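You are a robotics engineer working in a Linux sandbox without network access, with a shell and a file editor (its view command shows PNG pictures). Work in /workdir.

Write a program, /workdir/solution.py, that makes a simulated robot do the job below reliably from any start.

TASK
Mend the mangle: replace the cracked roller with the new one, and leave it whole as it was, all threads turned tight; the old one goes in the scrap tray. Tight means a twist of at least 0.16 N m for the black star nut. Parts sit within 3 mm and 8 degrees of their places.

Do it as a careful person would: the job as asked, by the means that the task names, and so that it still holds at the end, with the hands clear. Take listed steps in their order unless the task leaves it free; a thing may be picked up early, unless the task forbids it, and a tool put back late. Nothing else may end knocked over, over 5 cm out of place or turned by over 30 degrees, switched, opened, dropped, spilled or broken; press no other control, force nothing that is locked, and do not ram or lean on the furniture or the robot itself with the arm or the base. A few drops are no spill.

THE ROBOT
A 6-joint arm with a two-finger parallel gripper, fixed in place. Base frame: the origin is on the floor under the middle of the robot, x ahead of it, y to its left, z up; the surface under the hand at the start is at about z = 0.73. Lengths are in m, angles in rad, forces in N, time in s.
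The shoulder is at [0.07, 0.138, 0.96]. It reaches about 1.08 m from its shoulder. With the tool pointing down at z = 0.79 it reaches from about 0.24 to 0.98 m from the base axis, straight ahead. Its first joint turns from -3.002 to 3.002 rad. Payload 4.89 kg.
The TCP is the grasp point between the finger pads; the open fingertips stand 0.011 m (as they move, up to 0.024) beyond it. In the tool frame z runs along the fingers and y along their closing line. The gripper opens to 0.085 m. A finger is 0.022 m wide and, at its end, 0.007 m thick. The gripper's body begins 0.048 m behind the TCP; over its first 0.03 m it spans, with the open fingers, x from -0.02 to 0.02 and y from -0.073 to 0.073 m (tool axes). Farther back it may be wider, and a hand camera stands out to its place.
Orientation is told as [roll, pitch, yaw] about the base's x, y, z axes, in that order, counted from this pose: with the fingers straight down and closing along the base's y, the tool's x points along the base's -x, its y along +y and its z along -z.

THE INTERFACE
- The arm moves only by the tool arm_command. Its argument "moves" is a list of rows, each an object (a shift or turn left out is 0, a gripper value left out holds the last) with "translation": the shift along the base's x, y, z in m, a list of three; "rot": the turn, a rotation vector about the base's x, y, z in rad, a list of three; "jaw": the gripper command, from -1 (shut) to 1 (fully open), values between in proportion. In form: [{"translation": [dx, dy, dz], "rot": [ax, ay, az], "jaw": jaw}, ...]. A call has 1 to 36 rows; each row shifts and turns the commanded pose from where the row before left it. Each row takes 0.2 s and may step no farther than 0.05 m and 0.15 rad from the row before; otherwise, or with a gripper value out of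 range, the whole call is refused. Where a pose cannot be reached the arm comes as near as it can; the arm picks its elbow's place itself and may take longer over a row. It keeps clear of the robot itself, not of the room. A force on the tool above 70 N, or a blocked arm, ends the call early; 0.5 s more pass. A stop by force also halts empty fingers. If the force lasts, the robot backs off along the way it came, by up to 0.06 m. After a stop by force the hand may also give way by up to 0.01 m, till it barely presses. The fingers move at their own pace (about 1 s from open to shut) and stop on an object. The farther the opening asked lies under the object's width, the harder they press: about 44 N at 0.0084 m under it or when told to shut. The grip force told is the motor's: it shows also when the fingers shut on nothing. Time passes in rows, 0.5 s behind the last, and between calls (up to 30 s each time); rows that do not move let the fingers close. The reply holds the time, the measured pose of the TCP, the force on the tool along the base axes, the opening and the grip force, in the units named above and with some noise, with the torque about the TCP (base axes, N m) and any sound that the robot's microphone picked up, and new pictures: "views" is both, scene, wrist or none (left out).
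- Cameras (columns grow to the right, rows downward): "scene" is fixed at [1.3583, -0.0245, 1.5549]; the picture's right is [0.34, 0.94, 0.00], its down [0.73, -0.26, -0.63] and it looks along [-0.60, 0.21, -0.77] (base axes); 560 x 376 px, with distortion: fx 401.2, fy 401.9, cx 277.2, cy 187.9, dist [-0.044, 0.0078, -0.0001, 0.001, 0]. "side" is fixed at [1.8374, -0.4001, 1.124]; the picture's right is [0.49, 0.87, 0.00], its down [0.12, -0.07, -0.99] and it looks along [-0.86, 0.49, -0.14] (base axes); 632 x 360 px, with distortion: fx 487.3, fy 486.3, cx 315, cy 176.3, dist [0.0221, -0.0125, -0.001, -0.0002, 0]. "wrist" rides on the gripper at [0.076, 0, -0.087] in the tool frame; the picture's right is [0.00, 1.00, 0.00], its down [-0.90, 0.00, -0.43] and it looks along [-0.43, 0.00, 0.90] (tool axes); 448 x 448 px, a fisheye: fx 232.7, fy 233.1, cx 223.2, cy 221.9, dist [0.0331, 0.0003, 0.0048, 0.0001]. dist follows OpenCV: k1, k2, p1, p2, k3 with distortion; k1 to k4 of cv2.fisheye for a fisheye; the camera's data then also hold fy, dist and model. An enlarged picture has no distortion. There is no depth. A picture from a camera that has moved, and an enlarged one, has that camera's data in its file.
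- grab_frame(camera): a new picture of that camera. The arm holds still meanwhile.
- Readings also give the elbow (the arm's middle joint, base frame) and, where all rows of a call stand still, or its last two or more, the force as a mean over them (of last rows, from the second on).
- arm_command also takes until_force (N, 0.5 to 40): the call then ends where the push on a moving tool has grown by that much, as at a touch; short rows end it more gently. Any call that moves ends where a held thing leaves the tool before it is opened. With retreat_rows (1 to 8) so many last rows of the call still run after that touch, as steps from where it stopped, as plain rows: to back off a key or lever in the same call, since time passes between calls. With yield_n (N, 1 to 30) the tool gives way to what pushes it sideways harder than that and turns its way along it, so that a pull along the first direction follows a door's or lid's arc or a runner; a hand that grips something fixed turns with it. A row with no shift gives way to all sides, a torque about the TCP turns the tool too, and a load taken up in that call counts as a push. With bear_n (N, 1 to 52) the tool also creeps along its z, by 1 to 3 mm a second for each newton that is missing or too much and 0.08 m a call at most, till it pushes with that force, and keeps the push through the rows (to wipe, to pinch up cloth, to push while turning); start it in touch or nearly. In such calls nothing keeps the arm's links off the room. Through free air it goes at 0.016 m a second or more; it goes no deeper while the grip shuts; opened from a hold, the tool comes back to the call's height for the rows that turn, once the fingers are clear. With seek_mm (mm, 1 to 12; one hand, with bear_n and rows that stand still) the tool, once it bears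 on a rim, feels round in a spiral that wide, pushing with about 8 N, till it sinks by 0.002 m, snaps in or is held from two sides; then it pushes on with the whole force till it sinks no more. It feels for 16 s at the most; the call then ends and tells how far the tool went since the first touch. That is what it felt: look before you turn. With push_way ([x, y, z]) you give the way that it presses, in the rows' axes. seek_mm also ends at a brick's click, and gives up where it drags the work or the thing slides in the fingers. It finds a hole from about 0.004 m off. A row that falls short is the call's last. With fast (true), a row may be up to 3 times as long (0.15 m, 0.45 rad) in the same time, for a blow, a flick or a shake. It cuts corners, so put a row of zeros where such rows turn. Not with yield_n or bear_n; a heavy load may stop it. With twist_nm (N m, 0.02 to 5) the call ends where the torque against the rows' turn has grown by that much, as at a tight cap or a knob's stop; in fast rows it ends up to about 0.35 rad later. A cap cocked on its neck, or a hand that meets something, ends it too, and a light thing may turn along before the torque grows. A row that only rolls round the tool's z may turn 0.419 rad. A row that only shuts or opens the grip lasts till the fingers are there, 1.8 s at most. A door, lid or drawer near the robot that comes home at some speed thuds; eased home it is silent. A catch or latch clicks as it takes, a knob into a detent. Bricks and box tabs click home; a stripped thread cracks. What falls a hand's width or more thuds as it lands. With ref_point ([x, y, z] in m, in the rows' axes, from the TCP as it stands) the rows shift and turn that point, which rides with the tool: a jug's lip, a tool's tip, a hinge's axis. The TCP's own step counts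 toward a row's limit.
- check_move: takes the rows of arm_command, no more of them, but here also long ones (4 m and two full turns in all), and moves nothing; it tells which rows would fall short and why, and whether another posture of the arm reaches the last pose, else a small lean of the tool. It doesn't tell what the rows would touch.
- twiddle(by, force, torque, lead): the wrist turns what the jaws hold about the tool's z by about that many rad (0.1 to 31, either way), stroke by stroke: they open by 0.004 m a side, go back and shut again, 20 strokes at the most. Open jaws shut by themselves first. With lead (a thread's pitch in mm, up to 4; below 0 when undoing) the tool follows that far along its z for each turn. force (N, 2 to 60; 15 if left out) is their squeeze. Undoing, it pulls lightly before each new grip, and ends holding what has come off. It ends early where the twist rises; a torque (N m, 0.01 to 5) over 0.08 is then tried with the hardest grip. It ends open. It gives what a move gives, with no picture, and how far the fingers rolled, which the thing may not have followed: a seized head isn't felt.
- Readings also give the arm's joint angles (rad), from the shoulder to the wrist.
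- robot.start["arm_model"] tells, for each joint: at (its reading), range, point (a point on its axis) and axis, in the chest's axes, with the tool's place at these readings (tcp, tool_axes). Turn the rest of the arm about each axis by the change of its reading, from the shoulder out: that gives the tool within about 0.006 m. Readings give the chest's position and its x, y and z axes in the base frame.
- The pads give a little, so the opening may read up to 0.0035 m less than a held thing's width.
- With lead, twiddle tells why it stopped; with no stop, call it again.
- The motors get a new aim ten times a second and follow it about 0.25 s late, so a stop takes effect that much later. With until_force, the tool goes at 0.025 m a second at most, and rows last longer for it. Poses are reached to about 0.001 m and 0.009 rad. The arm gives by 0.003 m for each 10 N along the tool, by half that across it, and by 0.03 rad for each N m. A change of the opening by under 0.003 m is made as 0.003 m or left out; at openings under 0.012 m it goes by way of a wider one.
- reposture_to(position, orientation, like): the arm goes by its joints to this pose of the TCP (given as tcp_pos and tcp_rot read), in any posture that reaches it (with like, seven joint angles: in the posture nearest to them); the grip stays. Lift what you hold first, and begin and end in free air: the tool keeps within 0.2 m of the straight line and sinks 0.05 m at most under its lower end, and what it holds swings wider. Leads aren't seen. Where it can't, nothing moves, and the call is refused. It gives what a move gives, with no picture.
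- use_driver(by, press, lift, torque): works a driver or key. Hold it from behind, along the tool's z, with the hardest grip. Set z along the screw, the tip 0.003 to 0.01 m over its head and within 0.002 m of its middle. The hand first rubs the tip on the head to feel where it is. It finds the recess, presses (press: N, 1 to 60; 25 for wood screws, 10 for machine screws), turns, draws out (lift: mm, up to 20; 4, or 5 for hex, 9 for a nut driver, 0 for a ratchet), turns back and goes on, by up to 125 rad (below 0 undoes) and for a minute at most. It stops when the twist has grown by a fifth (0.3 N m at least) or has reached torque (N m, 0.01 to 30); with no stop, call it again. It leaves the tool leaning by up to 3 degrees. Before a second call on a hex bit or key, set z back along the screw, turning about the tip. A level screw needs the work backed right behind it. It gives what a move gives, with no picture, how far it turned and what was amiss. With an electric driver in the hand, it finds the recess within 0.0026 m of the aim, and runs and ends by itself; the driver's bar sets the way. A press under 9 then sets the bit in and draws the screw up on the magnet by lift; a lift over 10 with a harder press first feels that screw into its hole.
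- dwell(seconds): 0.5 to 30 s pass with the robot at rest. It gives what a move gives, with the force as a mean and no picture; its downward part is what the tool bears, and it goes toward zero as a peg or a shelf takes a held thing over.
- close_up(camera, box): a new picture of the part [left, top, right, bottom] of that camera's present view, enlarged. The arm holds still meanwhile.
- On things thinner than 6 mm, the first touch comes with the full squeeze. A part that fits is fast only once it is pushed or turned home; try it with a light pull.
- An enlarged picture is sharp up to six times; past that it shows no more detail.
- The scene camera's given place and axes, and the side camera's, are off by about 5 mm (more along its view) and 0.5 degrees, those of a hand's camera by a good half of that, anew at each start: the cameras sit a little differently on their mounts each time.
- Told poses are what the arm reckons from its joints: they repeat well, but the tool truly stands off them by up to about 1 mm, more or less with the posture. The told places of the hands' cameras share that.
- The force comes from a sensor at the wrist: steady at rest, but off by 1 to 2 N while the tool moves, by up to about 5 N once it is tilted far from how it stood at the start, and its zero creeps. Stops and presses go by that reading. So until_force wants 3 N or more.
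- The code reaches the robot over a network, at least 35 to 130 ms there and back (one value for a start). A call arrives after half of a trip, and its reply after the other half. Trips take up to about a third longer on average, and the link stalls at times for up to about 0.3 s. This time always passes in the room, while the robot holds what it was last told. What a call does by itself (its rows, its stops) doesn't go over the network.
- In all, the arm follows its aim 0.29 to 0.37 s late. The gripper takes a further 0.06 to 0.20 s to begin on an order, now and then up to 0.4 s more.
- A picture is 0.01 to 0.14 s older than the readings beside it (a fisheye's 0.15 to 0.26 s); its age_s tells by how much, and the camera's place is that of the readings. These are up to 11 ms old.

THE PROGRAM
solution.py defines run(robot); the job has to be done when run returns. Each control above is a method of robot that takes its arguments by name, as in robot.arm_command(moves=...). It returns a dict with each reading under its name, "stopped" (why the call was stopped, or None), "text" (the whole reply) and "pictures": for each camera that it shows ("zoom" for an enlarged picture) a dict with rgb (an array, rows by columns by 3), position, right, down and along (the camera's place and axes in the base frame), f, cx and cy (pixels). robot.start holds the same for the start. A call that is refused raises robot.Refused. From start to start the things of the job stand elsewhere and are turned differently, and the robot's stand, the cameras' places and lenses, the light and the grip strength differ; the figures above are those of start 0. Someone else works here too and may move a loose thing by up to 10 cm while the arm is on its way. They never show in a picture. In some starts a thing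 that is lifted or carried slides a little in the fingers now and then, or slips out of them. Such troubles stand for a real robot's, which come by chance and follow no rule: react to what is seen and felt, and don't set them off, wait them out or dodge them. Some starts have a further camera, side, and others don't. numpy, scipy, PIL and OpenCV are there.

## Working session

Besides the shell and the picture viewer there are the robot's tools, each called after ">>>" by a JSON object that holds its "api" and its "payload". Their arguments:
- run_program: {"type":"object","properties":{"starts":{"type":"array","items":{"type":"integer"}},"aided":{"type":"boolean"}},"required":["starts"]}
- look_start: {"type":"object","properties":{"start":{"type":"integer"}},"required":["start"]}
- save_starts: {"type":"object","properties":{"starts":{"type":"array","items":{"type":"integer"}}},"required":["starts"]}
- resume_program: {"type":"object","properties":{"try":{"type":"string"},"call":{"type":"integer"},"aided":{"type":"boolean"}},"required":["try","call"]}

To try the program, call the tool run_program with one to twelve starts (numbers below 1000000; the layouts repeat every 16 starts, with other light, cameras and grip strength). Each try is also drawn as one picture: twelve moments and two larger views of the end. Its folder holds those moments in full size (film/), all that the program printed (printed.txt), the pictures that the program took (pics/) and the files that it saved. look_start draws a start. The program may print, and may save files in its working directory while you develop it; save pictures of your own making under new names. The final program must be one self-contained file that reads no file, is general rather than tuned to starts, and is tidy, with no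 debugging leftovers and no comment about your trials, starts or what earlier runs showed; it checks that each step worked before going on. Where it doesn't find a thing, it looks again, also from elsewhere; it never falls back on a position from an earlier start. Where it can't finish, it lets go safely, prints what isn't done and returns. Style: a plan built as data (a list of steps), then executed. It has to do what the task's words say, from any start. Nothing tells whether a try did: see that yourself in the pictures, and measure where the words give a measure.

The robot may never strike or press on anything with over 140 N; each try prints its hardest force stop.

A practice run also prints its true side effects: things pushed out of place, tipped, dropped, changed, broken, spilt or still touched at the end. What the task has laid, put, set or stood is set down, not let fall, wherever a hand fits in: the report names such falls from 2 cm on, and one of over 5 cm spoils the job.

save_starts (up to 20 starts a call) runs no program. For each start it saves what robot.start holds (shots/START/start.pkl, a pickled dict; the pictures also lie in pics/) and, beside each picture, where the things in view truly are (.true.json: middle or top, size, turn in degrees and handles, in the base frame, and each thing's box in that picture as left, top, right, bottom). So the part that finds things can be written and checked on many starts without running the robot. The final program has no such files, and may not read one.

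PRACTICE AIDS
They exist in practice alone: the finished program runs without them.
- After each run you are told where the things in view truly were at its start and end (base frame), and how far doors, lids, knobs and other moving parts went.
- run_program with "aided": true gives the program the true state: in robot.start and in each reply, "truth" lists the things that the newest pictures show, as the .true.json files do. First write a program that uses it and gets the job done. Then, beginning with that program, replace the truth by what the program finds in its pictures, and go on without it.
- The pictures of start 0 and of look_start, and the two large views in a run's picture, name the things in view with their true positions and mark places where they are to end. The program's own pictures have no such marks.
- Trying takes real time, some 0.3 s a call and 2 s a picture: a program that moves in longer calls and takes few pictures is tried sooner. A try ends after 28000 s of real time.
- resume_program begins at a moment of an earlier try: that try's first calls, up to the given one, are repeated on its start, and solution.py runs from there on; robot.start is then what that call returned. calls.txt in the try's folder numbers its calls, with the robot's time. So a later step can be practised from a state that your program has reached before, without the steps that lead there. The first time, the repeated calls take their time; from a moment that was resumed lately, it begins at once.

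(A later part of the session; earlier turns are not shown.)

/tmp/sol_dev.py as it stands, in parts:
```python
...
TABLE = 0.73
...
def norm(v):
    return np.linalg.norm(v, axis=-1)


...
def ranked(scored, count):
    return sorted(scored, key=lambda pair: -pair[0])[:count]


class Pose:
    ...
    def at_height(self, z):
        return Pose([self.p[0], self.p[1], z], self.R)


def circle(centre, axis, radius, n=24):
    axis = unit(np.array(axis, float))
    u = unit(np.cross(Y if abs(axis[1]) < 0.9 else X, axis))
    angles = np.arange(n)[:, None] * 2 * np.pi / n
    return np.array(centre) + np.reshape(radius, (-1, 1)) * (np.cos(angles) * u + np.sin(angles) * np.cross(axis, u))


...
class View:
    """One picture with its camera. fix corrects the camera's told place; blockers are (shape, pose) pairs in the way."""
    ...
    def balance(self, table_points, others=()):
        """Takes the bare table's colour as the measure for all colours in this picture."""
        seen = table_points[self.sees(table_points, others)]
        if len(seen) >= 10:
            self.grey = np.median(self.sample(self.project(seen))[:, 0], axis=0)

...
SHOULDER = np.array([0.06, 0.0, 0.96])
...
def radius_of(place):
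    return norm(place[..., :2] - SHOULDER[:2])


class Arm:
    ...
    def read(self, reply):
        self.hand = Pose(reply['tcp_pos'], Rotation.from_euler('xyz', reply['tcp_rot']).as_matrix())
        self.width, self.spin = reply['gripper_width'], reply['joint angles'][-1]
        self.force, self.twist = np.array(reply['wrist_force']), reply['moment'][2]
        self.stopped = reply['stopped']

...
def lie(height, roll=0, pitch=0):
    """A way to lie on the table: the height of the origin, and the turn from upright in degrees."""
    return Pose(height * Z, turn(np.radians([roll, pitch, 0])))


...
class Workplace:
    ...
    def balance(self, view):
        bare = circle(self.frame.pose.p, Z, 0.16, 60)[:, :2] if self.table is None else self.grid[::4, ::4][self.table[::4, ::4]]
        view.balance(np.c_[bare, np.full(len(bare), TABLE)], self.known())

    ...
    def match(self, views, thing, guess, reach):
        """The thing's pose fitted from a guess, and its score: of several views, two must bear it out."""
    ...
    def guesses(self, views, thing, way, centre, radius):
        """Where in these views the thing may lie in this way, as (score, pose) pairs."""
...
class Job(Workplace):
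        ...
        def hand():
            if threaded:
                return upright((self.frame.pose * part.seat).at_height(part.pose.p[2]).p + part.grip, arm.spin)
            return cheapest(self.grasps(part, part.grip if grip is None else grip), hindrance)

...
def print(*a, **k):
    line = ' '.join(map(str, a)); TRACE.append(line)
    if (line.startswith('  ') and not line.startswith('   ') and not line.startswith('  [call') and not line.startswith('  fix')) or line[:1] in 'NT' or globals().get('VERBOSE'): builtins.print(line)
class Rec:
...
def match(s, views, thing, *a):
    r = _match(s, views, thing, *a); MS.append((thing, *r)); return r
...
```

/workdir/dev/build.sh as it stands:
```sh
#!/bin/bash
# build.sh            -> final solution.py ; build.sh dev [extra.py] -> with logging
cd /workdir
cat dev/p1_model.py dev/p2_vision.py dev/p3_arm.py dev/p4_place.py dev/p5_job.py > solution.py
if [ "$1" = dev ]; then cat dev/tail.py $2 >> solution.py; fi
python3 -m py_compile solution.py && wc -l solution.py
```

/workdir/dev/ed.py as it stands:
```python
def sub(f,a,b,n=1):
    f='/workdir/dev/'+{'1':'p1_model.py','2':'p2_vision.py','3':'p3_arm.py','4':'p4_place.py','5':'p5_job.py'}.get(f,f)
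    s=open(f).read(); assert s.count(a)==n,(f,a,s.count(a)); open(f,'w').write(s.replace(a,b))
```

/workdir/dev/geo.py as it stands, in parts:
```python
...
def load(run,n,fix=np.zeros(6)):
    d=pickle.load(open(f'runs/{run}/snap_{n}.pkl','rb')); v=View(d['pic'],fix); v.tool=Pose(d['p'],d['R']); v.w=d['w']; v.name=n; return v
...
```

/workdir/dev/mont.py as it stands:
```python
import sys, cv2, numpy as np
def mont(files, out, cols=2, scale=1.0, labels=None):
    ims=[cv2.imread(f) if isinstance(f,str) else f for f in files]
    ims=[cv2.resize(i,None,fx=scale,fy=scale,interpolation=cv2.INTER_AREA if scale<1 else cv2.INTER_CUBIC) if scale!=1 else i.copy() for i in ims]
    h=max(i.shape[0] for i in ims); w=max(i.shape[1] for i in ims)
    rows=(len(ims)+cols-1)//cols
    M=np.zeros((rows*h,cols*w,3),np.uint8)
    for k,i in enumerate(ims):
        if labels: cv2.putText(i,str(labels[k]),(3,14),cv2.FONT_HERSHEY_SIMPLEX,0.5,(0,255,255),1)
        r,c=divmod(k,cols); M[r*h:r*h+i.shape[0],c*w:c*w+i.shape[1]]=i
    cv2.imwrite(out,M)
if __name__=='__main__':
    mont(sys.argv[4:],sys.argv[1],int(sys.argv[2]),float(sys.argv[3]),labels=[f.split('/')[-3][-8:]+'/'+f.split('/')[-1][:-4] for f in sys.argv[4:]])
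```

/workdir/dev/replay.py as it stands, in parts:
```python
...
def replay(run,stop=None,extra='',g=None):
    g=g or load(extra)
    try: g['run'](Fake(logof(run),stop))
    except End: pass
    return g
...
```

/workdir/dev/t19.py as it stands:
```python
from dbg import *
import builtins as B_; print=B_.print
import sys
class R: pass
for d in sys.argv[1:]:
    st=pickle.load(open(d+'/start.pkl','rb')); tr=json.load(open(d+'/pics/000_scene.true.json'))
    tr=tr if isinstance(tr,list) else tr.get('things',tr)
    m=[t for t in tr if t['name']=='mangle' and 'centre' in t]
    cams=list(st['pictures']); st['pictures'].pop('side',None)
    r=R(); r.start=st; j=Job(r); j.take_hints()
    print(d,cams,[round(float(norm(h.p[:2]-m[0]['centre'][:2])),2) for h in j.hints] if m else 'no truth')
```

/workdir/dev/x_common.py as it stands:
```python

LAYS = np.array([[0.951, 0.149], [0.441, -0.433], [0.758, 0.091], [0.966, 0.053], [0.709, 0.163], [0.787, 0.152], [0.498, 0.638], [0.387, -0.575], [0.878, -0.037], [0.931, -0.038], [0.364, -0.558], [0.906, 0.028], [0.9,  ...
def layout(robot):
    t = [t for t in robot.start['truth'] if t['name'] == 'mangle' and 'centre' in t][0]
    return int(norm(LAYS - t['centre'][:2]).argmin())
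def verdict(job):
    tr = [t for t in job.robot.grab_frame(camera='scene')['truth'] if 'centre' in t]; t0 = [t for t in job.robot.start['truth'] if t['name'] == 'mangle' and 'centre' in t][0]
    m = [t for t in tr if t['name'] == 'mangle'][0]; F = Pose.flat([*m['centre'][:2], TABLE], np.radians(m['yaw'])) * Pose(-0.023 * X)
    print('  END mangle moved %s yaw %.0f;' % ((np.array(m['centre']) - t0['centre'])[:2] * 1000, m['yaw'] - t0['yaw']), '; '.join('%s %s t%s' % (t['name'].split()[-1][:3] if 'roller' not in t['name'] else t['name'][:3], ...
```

```bash
cd /workdir/dev && python3 t19.py ../shots/{5000..5015} ../shots/{777777,888888,999999,123456} | cut -c1-80; cat > x_v.py <<'EOF'
def extra(job):
    verdict(job)
EOF
cd .. && dev/build.sh dev "dev/x_common.py dev/x_v.py"
```

```text
../shots/5000 ['scene', 'wrist', 'side'] [0.01, 0.17, 0.16, 0.37, 0.56, 0.78, 0.
../shots/5001 ['scene', 'wrist', 'side'] [0.02, 1.13, 0.21, 0.38, 0.61, 0.79, 1.
../shots/5002 ['scene', 'wrist', 'side'] [0.05, 0.48, 0.18, 0.56, 0.24, 0.89, 0.
../shots/5003 ['scene', 'wrist', 'side'] [0.0, 0.46, 0.34, 0.75, 0.21, 1.11, 0.6
../shots/5004 ['scene', 'wrist', 'side'] [0.01, 0.5, 0.6, 0.99, 0.2, 1.29, 0.35]
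../shots/5005 ['scene', 'wrist', 'side'] [0.02, 0.24, 0.28, 0.18, 0.69, 0.6, 1.0
../shots/5006 ['scene', 'wrist', 'side'] [0.03, 0.36, 0.76, 0.1, 1.09, 0.51]
../shots/5007 ['scene', 'wrist', 'side'] [0.03, 0.27, 0.22, 0.2, 0.62, 0.6, 0.97
../shots/5008 ['scene', 'wrist', 'side'] [0.03, 0.55, 0.3, 0.32, 0.71, 0.73, 1.0
../shots/5009 ['scene', 'wrist', 'side'] [0.04, 0.72, 0.43, 0.76, 0.13, 1.02, 0.
../shots/5010 ['scene', 'wrist', 'side'] [0.01, 0.51, 0.48, 0.07, 0.85, 0.35, 1.
../shots/5011 ['scene', 'wrist', 'side'] [0.02, 0.39, 0.48, 0.9, 0.21, 1.24, 0.5
../shots/5012 ['scene', 'wrist', 'side'] [0.03, 0.3, 0.61, 0.22, 0.95, 0.19, 1.2
../shots/5013 ['scene', 'wrist', 'side'] [0.02, 0.32, 0.64, 0.23, 0.99, 0.21, 1.
../shots/5014 ['scene', 'wrist', 'side'] [0.03, 0.43, 0.39, 0.09, 0.79, 0.49, 1.
../shots/5015 ['scene', 'wrist', 'side'] [0.64, 0.08, 0.34, 0.47, 0.71, 0.83]
../shots/777777 ['scene', 'wrist', 'side'] [0.02, 0.45, 0.42, 0.75, 0.13, 1.02, 
../shots/888888 ['scene', 'wrist', 'side'] [0.04, 0.34, 0.5, 0.13, 0.9, 0.43, 1.
../shots/999999 ['scene', 'wrist', 'side'] [0.03, 0.5, 0.1, 0.32, 0.51, 0.71, 0.
../shots/123456 ['scene', 'wrist', 'side'] [0.03, 0.34, 0.5, 0.2, 0.91, 0.52, 1.
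1804 solution.py
```

```bash
cd /workdir/dev && cat > t20.py <<'EOF'
from dbg import *
import builtins as B_; print=B_.print
import sys
class R: pass
for d in sys.argv[1:]:
    st=pickle.load(open(d+'/start.pkl','rb')); tr=json.load(open(d+'/pics/000_scene.true.json'))
    tr=tr if isinstance(tr,list) else tr.get('things',tr)
    m=np.array([t for t in tr if t['name']=='mangle' and 'centre' in t][0]['centre'][:2])
    r=R(); r.start=st; j=Job(r); out=[]
    for n,p in st['pictures'].items():
        out.append(n+' '+' '.join('%.2f@%.2f'%(s,norm(h.p[:2]-m)) for s,h in j.guesses([View(p)] if n!='wrist' else j.far_views,j.frame,lie(0),SHOULDER+.3*X,1.0)[:3]))
    print(d[9:],'dist from hand %.2f'%norm(m-st['tcp_pos'][:2]),' | '.join(out))
EOF
python3 t20.py ../shots/{5000..5015} ../shots/{0..15}; python3 mont.py m.png 2 1 ../shots/5015/pics/000_scene.png ../shots/7/pics/000_scene.png
```

```text
5000 dist from hand 0.28 scene 0.82@0.01 0.73@0.17 0.72@0.12 | wrist 0.78@0.60 0.76@0.01 0.73@0.21 | side 0.95@0.01 0.75@0.36 0.68@0.45
5001 dist from hand 0.40 scene 1.21@0.02 0.81@1.13 0.79@0.35 | wrist 0.83@0.03 0.81@0.34 0.79@0.20 | side 1.08@0.03 0.81@0.46 0.77@0.45
5002 dist from hand 0.18 scene 0.91@0.05 0.84@0.48 0.80@0.67 | wrist 1.17@0.01 0.82@0.31 0.81@0.39 | side 0.91@0.04 0.79@1.02 0.75@0.79
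5003 dist from hand 0.43 scene 1.21@0.00 0.80@0.46 0.76@0.24 | wrist 0.85@0.04 0.79@0.71 0.79@0.53 | side 0.93@0.07 0.81@0.79 0.79@0.86
5004 dist from hand 0.59 scene 1.21@0.01 0.81@0.50 0.74@0.41 | wrist 0.85@0.54 0.84@0.64 0.82@0.17 | side 0.98@0.04 0.77@0.74 0.77@0.56
5005 dist from hand 0.34 scene 1.18@0.02 0.73@0.24 0.72@0.57 | wrist 0.83@0.00 0.80@0.67 0.74@0.26 | side 1.10@0.01 0.71@1.39 0.70@1.55
5006 dist from hand 0.37 scene 1.32@0.03 0.78@0.90 0.77@0.30 | wrist 0.91@0.04 0.82@0.31 0.77@0.21 | side 0.99@0.02 0.76@0.50 0.70@0.29
5007 dist from hand 0.29 scene 1.22@0.03 0.77@0.27 0.76@1.61 | wrist 0.99@0.04 0.79@0.50 0.78@0.37 | side 0.85@0.04 0.72@0.48 0.66@0.68
5008 dist from hand 0.53 scene 1.09@0.03 0.81@0.55 0.71@0.42 | wrist 0.82@0.43 0.80@0.28 0.77@0.04 | side 1.09@0.03 0.77@1.38 0.74@0.23
5009 dist from hand 0.37 scene 0.74@0.04 0.65@0.72 0.65@0.77 | wrist 1.09@0.02 0.80@0.38 0.77@0.20 | side 0.95@0.05 0.75@0.19 0.70@0.64
5010 dist from hand 0.46 scene 1.00@0.01 0.79@0.51 0.78@0.65 | wrist 0.83@0.69 0.80@0.04 0.79@0.70 | side 0.86@0.06 0.85@0.19 0.77@0.65
5011 dist from hand 0.57 scene 1.22@0.02 0.82@0.39 0.81@0.53 | wrist 0.84@0.15 0.81@0.75 0.81@0.83 | side 0.94@0.01 0.77@0.44 0.77@1.38
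5012 dist from hand 0.54 scene 1.16@0.03 0.75@0.30 0.73@0.28 | wrist 0.82@0.11 0.81@0.65 0.79@0.50 | side 0.89@0.07 0.71@0.31 0.71@0.68
5013 dist from hand 0.59 scene 1.29@0.02 0.76@0.32 0.74@0.79 | wrist 0.85@0.08 0.79@0.58 0.73@0.87 | side 1.06@0.02 0.77@1.07 0.76@0.94
5014 dist from hand 0.45 scene 1.22@0.03 0.77@0.43 0.76@1.18 | wrist 0.90@0.04 0.82@0.66 0.76@0.84 | side 1.19@0.03 0.82@0.48 0.76@0.86
5015 dist from hand 0.24 scene 0.83@0.64 0.79@1.42 0.78@0.03 | wrist 0.93@0.03 0.83@0.14 0.79@0.58 | side 1.00@0.04 0.78@0.69 0.75@0.98
0 dist from hand 0.40 scene 1.25@0.02 0.79@0.72 0.75@0.56 | wrist 0.89@0.03 0.82@0.21 0.81@0.41 | side 1.13@0.04 0.76@0.38 0.75@1.47
1 dist from hand 0.35 scene 0.97@0.07 0.76@0.48 0.76@0.73 | wrist 1.12@0.02 0.82@0.36 0.80@0.17 | side 1.00@0.04 0.72@0.77 0.69@0.76
2 dist from hand 0.37 scene 0.89@0.04 0.76@0.62 0.75@0.84 | wrist 0.80@0.49 0.79@0.48 0.75@0.01 | side 0.92@0.05 0.76@0.86 0.72@0.90
3 dist from hand 0.60 scene 1.03@0.03 0.72@0.27 0.72@0.71 | wrist 0.86@0.44 0.82@0.03 0.73@0.24 | side 0.99@0.02 0.79@0.33 0.75@0.50
4 dist from hand 0.49 scene 1.00@0.04 0.79@0.35 0.78@0.39 | wrist 0.83@0.04 0.80@0.36 0.80@0.48 | side 0.99@0.03 0.72@0.70 0.70@0.48
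5 dist from hand 0.49 scene 1.24@0.02 0.81@1.13 0.79@0.85 | wrist 0.95@0.08 0.82@0.42 0.76@0.71 | side 1.02@0.05 0.78@0.69 0.77@0.48
6 dist from hand 0.36 scene 1.21@0.01 0.70@1.40 0.69@0.43 | wrist 1.17@0.03 0.77@0.28 0.74@0.21 | side 1.00@0.05 0.76@0.60 0.75@1.34
7 dist from hand 0.24 scene 0.97@0.03 0.79@0.76 0.76@0.72 | wrist 0.94@0.02 0.81@0.33 0.80@0.78 | side 0.89@0.04 0.81@1.13 0.81@0.97
8 dist from hand 0.60 scene 1.21@0.01 0.73@0.48 0.71@1.17 | wrist 0.81@0.15 0.78@0.59 0.77@0.40 | side 0.93@0.05 0.77@0.52 0.73@0.23
9 dist from hand 0.65 scene 1.21@0.03 0.76@0.33 0.72@0.54 | wrist 0.77@0.47 0.76@0.20 0.73@0.09 | side 1.05@0.02 0.86@0.49 0.82@0.27
10 dist from hand 0.13 scene 0.99@0.04 0.76@0.80 0.75@0.60 | wrist 1.12@0.03 0.81@0.49 0.80@0.30 | side 0.90@0.01 0.79@0.72 0.78@0.77
11 dist from hand 0.53 scene 0.95@0.02 0.79@0.51 0.74@0.67 | wrist 0.85@0.04 0.84@0.37 0.77@0.23 | side 0.88@0.06 0.74@0.88 0.71@0.97
12 dist from hand 0.52 scene 0.82@0.07 0.79@0.64 0.78@0.58 | wrist 0.80@0.04 0.79@0.40 0.78@0.79 | side 0.87@0.03 0.78@0.37 0.77@0.65
13 dist from hand 0.38 scene 1.25@0.02 0.77@0.62 0.76@0.81 | wrist 0.79@0.70 0.75@0.72 0.72@0.42 | side 1.19@0.01 0.80@1.53 0.78@1.44
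14 dist from hand 0.41 scene 1.18@0.03 0.83@0.53 0.80@0.80 | wrist 0.90@0.04 0.78@0.77 0.77@0.65 | side 1.04@0.02 0.80@1.63 0.79@1.49
15 dist from hand 0.31 scene 1.31@0.03 0.78@0.74 0.78@0.92 | wrist 0.85@0.04 0.84@0.43 0.81@0.27 | side 0.95@0.02 0.79@0.50 0.79@1.24
```

View /workdir/dev/m.png

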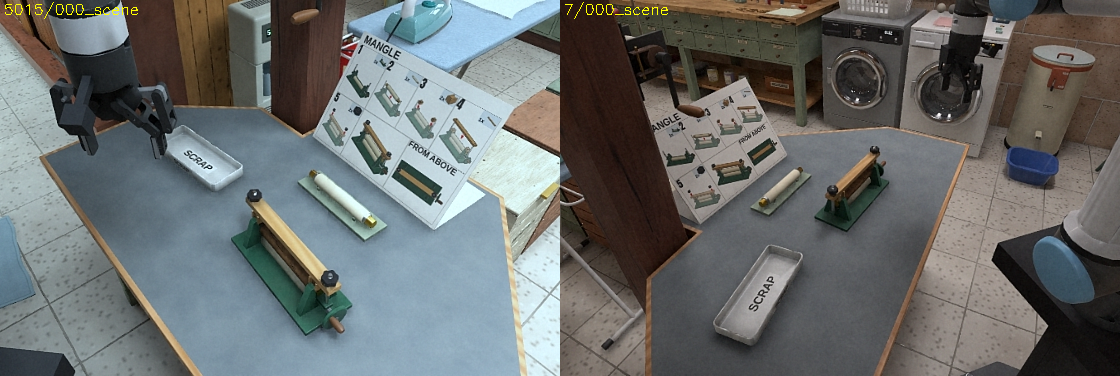

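```bash
cd /workdir/dev && cat > t20.py <<'EOF'
from dbg import *
import builtins as B_; print=B_.print
import sys
class R: pass
for d in sys.argv[1:]:
    st=pickle.load(open(d+'/start.pkl','rb')); tr=json.load(open(d+'/pics/000_scene.true.json'))
    tr=tr if isinstance(tr,list) else tr.get('things',tr)
    m=np.array([t for t in tr if t['name']=='mangle' and 'centre' in t][0]['centre'][:2])
    r=R(); r.start=st; j=Job(r); out=[]; t0=time.time()
    for n,p in st['pictures'].items():
        if n=='wrist': continue
        v=View(p); v.balance(circle(j.arm.hand.at_height(TABLE).p,Z,.08,40))
        gs=j.guesses([v],j.frame,lie(0),SHOULDER+.3*X,1.0)
        out.append(n+' %s '%v.grey.round()+' '.join('%.2f/%.2f@%.2f'%(s,j.match([v],j.frame,h,.012)[0],norm(h.p[:2]-m)) for s,h in gs[:3]))
    print(d[9:],' | '.join(out),'%.0fs'%(time.time()-t0))
EOF
python3 t20.py ../shots/{5000..5015} > /tmp/a.txt & python3 t20.py ../shots/{0..15} > /tmp/b.txt; wait; cat /tmp/a.txt /tmp/b.txt
```

```text
5000 scene [161. 150. 144.] 0.90/0.47@0.02 0.85/0.19@0.45 0.79/0.24@0.29 | side [150. 148. 145.] 0.99/0.74@0.02 0.80/0.20@0.51 0.79/0.28@0.36 4s
5001 scene [103. 100.  94.] 1.21/0.67@0.02 0.82/0.17@0.63 0.80/0.23@0.93 | side [116. 117. 116.] 1.09/0.79@0.03 0.83/0.14@0.45 0.83/0.07@0.46 4s
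5002 scene [122. 127. 128.] 0.94/0.77@0.04 0.86/0.32@0.48 0.80/0.38@0.67 | side [142. 153. 155.] 0.93/0.45@0.04 0.79/0.11@1.02 0.78/0.13@0.59 4s
5003 scene [101. 101. 100.] 1.21/0.62@0.00 0.80/0.17@0.46 0.76/0.25@0.24 | side [107. 109. 106.] 0.93/0.45@0.07 0.81/0.24@0.79 0.80/0.04@0.85 4s
5004 scene [128. 119. 116.] 1.17/0.71@0.01 0.81/0.21@0.51 0.80/0.21@1.36 | side [100. 102. 104.] 0.98/0.43@0.04 0.77/0.11@0.74 0.77/0.14@0.56 4s
5005 scene [114. 113. 108.] 1.20/0.76@0.02 0.78/0.21@0.72 0.78/0.07@0.66 | side [104. 100.  97.] 1.09/0.55@0.01 0.76/0.22@1.33 0.76/0.17@1.24 4s
5006 scene [144. 133. 114.] 0.98/0.68@0.03 0.80/0.32@1.38 0.79/0.28@1.41 | side [78. 73. 63.] 0.92/0.56@0.02 0.78/0.29@0.93 0.78/0.27@1.11 4s
5007 scene [114. 112. 106.] 1.23/0.71@0.03 0.81/0.21@1.55 0.80/0.23@1.46 | side [132. 123. 114.] 1.02/0.54@0.04 0.91/0.15@0.09 0.77/0.25@0.99 4s
5008 scene [79. 79. 75.] 1.00/0.59@0.03 0.77/0.05@0.53 0.76/0.24@0.89 | side [119. 121. 115.] 1.11/0.62@0.03 0.78/0.26@0.23 0.78/0.23@1.38 4s
5009 scene [127. 113. 100.] 1.00/0.42@0.04 0.80/0.27@0.44 0.79/0.10@0.72 | side [139. 135. 122.] 1.04/0.37@0.05 0.83/0.11@0.19 0.82/0.18@0.30 4s
5010 scene [ 99. 103. 107.] 1.00/0.76@0.01 0.79/0.14@0.51 0.74/0.09@0.68 | side [121. 128. 135.] 0.91/0.56@0.05 0.79/0.27@0.22 0.74/0.14@0.64 3s
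5011 scene [112. 115. 120.] 1.24/0.61@0.02 0.82/0.12@0.53 0.81/0.40@0.39 | side [131. 116. 122.] 0.82/0.65@0.01 0.76/0.18@1.38 0.74/0.14@0.66 4s
5012 scene [100.  97.  94.] 1.17/0.73@0.03 0.79/0.33@0.28 0.78/0.14@0.65 | side [97. 99. 98.] 0.89/0.53@0.07 0.73/0.21@0.65 0.72/0.32@0.31 3s
5013 scene [82. 79. 70.] 1.26/0.77@0.02 0.78/0.13@0.52 0.77/0.23@0.27 | side [86. 87. 84.] 1.02/0.52@0.02 0.80/0.25@1.07 0.76/0.17@0.27 4s
5014 scene [106. 111. 108.] 1.23/0.74@0.03 0.78/0.18@1.24 0.77/0.12@1.18 | side [85. 88. 84.] 1.14/0.61@0.02 0.78/0.18@0.64 0.78/0.18@0.48 3s
5015 scene [115. 136. 148.] 1.15/0.76@0.04 0.83/0.25@0.55 0.76/0.18@0.64 | side [156. 158. 156.] 1.03/0.60@0.04 0.81/0.31@0.28 0.77/0.13@0.69 3s
0 scene [112. 117. 123.] 1.27/0.64@0.02 0.76/0.07@0.56 0.74/0.25@0.38 | side [104. 109. 116.] 1.14/0.60@0.04 0.75/0.40@1.46 0.74/0.26@0.36 4s
1 scene [116. 116. 114.] 0.99/0.25@0.07 0.81/0.22@0.48 0.77/0.13@0.73 | side [134. 135. 130.] 1.05/0.41@0.04 0.84/0.20@0.29 0.80/0.33@0.58 4s
2 scene [177. 164. 143.] 0.81/0.24@0.90 0.80/0.31@0.85 0.80/0.22@0.82 | side [156. 144. 133.] 0.81/0.53@0.05 0.79/0.17@0.84 0.79/0.19@0.85 3s
3 scene [119. 120. 113.] 1.04/0.55@0.03 0.86/0.34@0.52 0.79/0.20@0.87 | side [106. 103.  97.] 0.98/0.59@0.02 0.82/0.18@0.33 0.78/0.12@1.20 4s
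4 scene [100. 102. 104.] 1.00/0.39@0.04 0.79/0.32@0.35 0.78/0.14@0.39 | side [104. 105. 103.] 0.99/0.44@0.03 0.80/0.21@0.30 0.77/0.26@0.78 4s
5 scene [121. 125. 126.] 1.26/0.64@0.02 0.80/0.17@1.13 0.78/0.16@0.20 | side [92. 94. 97.] 1.01/0.31@0.05 0.77/0.10@0.69 0.76/0.23@0.47 4s
6 scene [92. 88. 84.] 1.17/0.70@0.01 0.80/0.22@0.61 0.77/0.25@0.81 | side [ 74.  90. 135.] 0.68/0.21@0.69 0.67/0.31@0.68 0.65/0.21@0.64 3s
7 scene [111. 114. 118.] 0.99/0.81@0.03 0.79/0.09@0.80 0.76/0.22@0.72 | side [114. 118. 123.] 0.93/0.61@0.04 0.81/0.08@1.13 0.80/0.16@0.98 4s
8 scene [138. 135. 124.] 1.19/0.69@0.01 0.81/0.13@0.49 0.79/0.10@0.87 | side [108.  88.  67.] 0.70/0.22@0.64 0.69/0.33@0.60 0.69/0.54@0.05 4s
9 scene [53. 44. 35.] 0.62/0.33@0.96 0.62/0.29@1.06 0.62/0.16@0.88 | side [63. 52. 45.] 0.71/0.22@0.53 0.69/0.26@0.46 0.69/0.13@0.57 4s
10 scene [105. 109. 114.] 1.00/0.48@0.04 0.76/0.22@0.60 0.74/0.23@0.47 | side [102. 109. 110.] 0.90/0.56@0.01 0.78/0.09@0.72 0.77/0.30@0.51 3s
11 scene [87. 88. 74.] 0.77/0.43@0.04 0.74/0.33@0.82 0.74/0.17@0.74 | side [85. 86. 83.] 0.90/0.60@0.06 0.76/0.30@0.88 0.72/0.15@0.97 3s
12 scene [108. 114. 120.] 0.87/0.59@0.05 0.81/0.19@0.64 0.80/0.23@0.58 | side [71. 77. 81.] 0.84/0.56@0.03 0.73/0.21@0.59 0.72/0.17@0.38 4s
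13 scene [113. 119. 121.] 1.26/0.74@0.02 0.77/0.30@1.30 0.75/0.09@0.57 | side [ 98. 103. 103.] 1.19/0.55@0.01 0.80/0.41@1.55 0.78/0.23@1.44 4s
14 scene [121. 126. 128.] 1.24/0.75@0.03 0.81/0.21@1.44 0.80/0.17@0.53 | side [103. 116. 126.] 1.13/0.52@0.02 0.80/0.15@1.63 0.77/0.10@0.51 4s
15 scene [103. 102.  97.] 1.31/0.64@0.03 0.83/0.21@0.74 0.81/0.26@1.18 | side [140. 130. 115.] 0.76/0.23@0.88 0.75/0.55@0.02 0.73/0.15@0.53 3s
```

```bash
cd /workdir/dev && python3 - <<'EOF'
from ed import sub
sub('5', '''        """Where the fixed cameras seem to show the mangle, and after that a fan of places before the arm."""
        hints = []
        for name, picture in self.robot.start['pictures'].items():
            if name != 'wrist':
                hints += self.guesses([View(picture)], self.frame, lie(0), SHOULDER + 0.3 * X, 1.0)[:2 if name == 'scene' else 1]
        self.hints = [pose for _, pose in ranked(hints, 3) if 0.3 < radius_of(pose.p) < 1.1]
''', '''        """Where the fixed cameras seem to show the mangle, and after that a fan of places before the arm.

        Their colours are taken once as they are and once by the surface under the hand.
        """
        views = [View(picture) for name, picture in self.robot.start['pictures'].items() if name != 'wrist']
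        hints = []
        for view in views * 2:
            for score, pose in self.guesses([view], self.frame, lie(0), SHOULDER + 0.3 * X, 1.0):
                if 0.3 < radius_of(pose.p) < 1.1:
                    hints.append((score + self.match([view], self.frame, pose, 0.012)[0], pose))
            view.balance(circle(self.arm.hand.at_height(TABLE).p, Z, 0.08, 40))
        self.hints = [pose for _, pose in ranked(hints, 3)]
''')
EOF
python3 t19.py ../shots/{5000..5015} ../shots/{777777,888888} > /tmp/a.txt & python3 t19.py ../shots/{0..15} ../shots/{999999,123456} > /tmp/b.txt; wait; cat /tmp/a.txt /tmp/b.txt | sed "s/\['scene.*side'\]//" | cut -c10-36 | paste - - - -; cd ..; dev/build.sh dev "dev/x_common.py dev/x_v.py"; python3 dev/replay.py 023_start100 30 | tail -12 | cut -c1-150
```

```text
5000  [0.01, 0.02, 0.12, 0.	5001  [0.02, 0.02, 1.13, 0.	5002  [0.04, 0.05, 0.67, 0.	5003  [0.0, 0.0, 0.24, 0.34
5004  [0.01, 0.01, 1.46, 0.	5005  [0.02, 0.02, 0.24, 0.	5006  [0.03, 0.03, 1.38, 0.	5007  [0.03, 0.03, 1.11, 0.
5008  [0.03, 0.03, 0.89, 0.	5009  [0.04, 0.04, 0.44, 0.	5010  [0.01, 0.01, 0.51, 0.	5011  [0.02, 0.02, 0.39, 0.
5012  [0.03, 0.03, 0.28, 0.	5013  [0.02, 0.02, 0.27, 0.	5014  [0.03, 0.03, 0.43, 0.	5015  [0.04, 0.03, 0.55, 0.
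777777  [0.02, 0.02, 0.45, 	888888  [0.04, 0.04, 0.34, 	0  [0.02, 0.02, 0.38, 0.2, 	1  [0.07, 0.07, 0.48, 0.42,
2  [0.04, 0.85, 0.82, 0.24,	3  [0.03, 0.03, 0.87, 0.52,	4  [0.04, 0.04, 0.35, 0.54,	5  [0.02, 0.02, 1.33, 0.47,
6  [0.01, 0.01, 1.4, 0.32, 	7  [0.03, 0.03, 0.72, 0.21,	8  [0.01, 0.01, 0.37, 0.61,	9  [0.03, 0.33, 0.18, 0.65,
10  [0.04, 0.04, 0.6, 0.1, 	11  [0.02, 0.04, 0.82, 0.45	12  [0.05, 0.07, 0.24, 0.35	13  [0.02, 0.02, 1.3, 0.34,
14  [0.03, 0.03, 0.8, 0.28,	15  [0.03, 0.03, 1.18, 0.2,	999999  [0.03, 0.03, 0.5, 0	123456  [0.03, 0.03, 0.87, 
1810 solution.py
    #17 spot new roller ok 0.68/0.55 n28 [852.7 303.2 757. ] y142.0 l[-0. -0.]  17.7s
    #17 spot scrap tray ok 0.64/0.57 n20 [518.3 454.  730. ] y117.4 l[0. 0.]  7.8s
  fix [ 1.4  2.6 -4.5 -0.6  7.6  1.2] [699.  183.2 730. ] y116.3 l[-0.  0.] 
bring the mangle within reach
  [call 17, t 42, real 47]
unscrew the first nut
  [call 17, t 42, real 47]
    #20 spot mangle ok 0.64/0.00 n1 [700.6 183.3 730. ] y116.4 l[-0.  0.]  0.2s
    #20 spot first nut ok 0.75/0.00 n4 [752.9  75.6 845.8] y116.3 l[ 0.1 -0.1]  0.4s
      #25 roll q6 -2.798 p [753.8  75.1 866.6] F [-2.7 -1.9  0.6] Mz -0.05 w 29.3
      #30 roll q6 -2.796 p [753.2  75.2 868. ] F [-1.4 -1.7  0.4] Mz -0.03 w 29.3
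  [end call 30, t 96, real 48]
```

```bash
cd /workdir && cat > dev/x_v.py <<'EOF'
def extra(job):
    verdict(job)
_init = Rec.__init__
def init(s, robot):
    _init(s, robot); s.start = {**robot.start, 'pictures': {k: v for k, v in robot.start['pictures'].items() if k != 'side'}}
Rec.__init__ = init
EOF
dev/build.sh dev "dev/x_common.py dev/x_v.py" && python3 - <<'EOF'
import sys; sys.path.insert(0,'dev')
from replay import *
replay('023_start100',4,open('dev/x_common.py').read()+open('dev/x_v.py').read())
EOF
```

```text
1814 solution.py
look for the mangle
  [call 0, t 0, real 0]
make sure of the mangle
  [call 0, t 0, real 4]
    #3 spot mangle ok 0.68/0.39 n17 [694.6 184.5 724.8] y116.3 l[0.4 0.5]  3.7s
survey the table
  [call 3, t 9, real 7]
  [end call 4, t 15, real 7]
```

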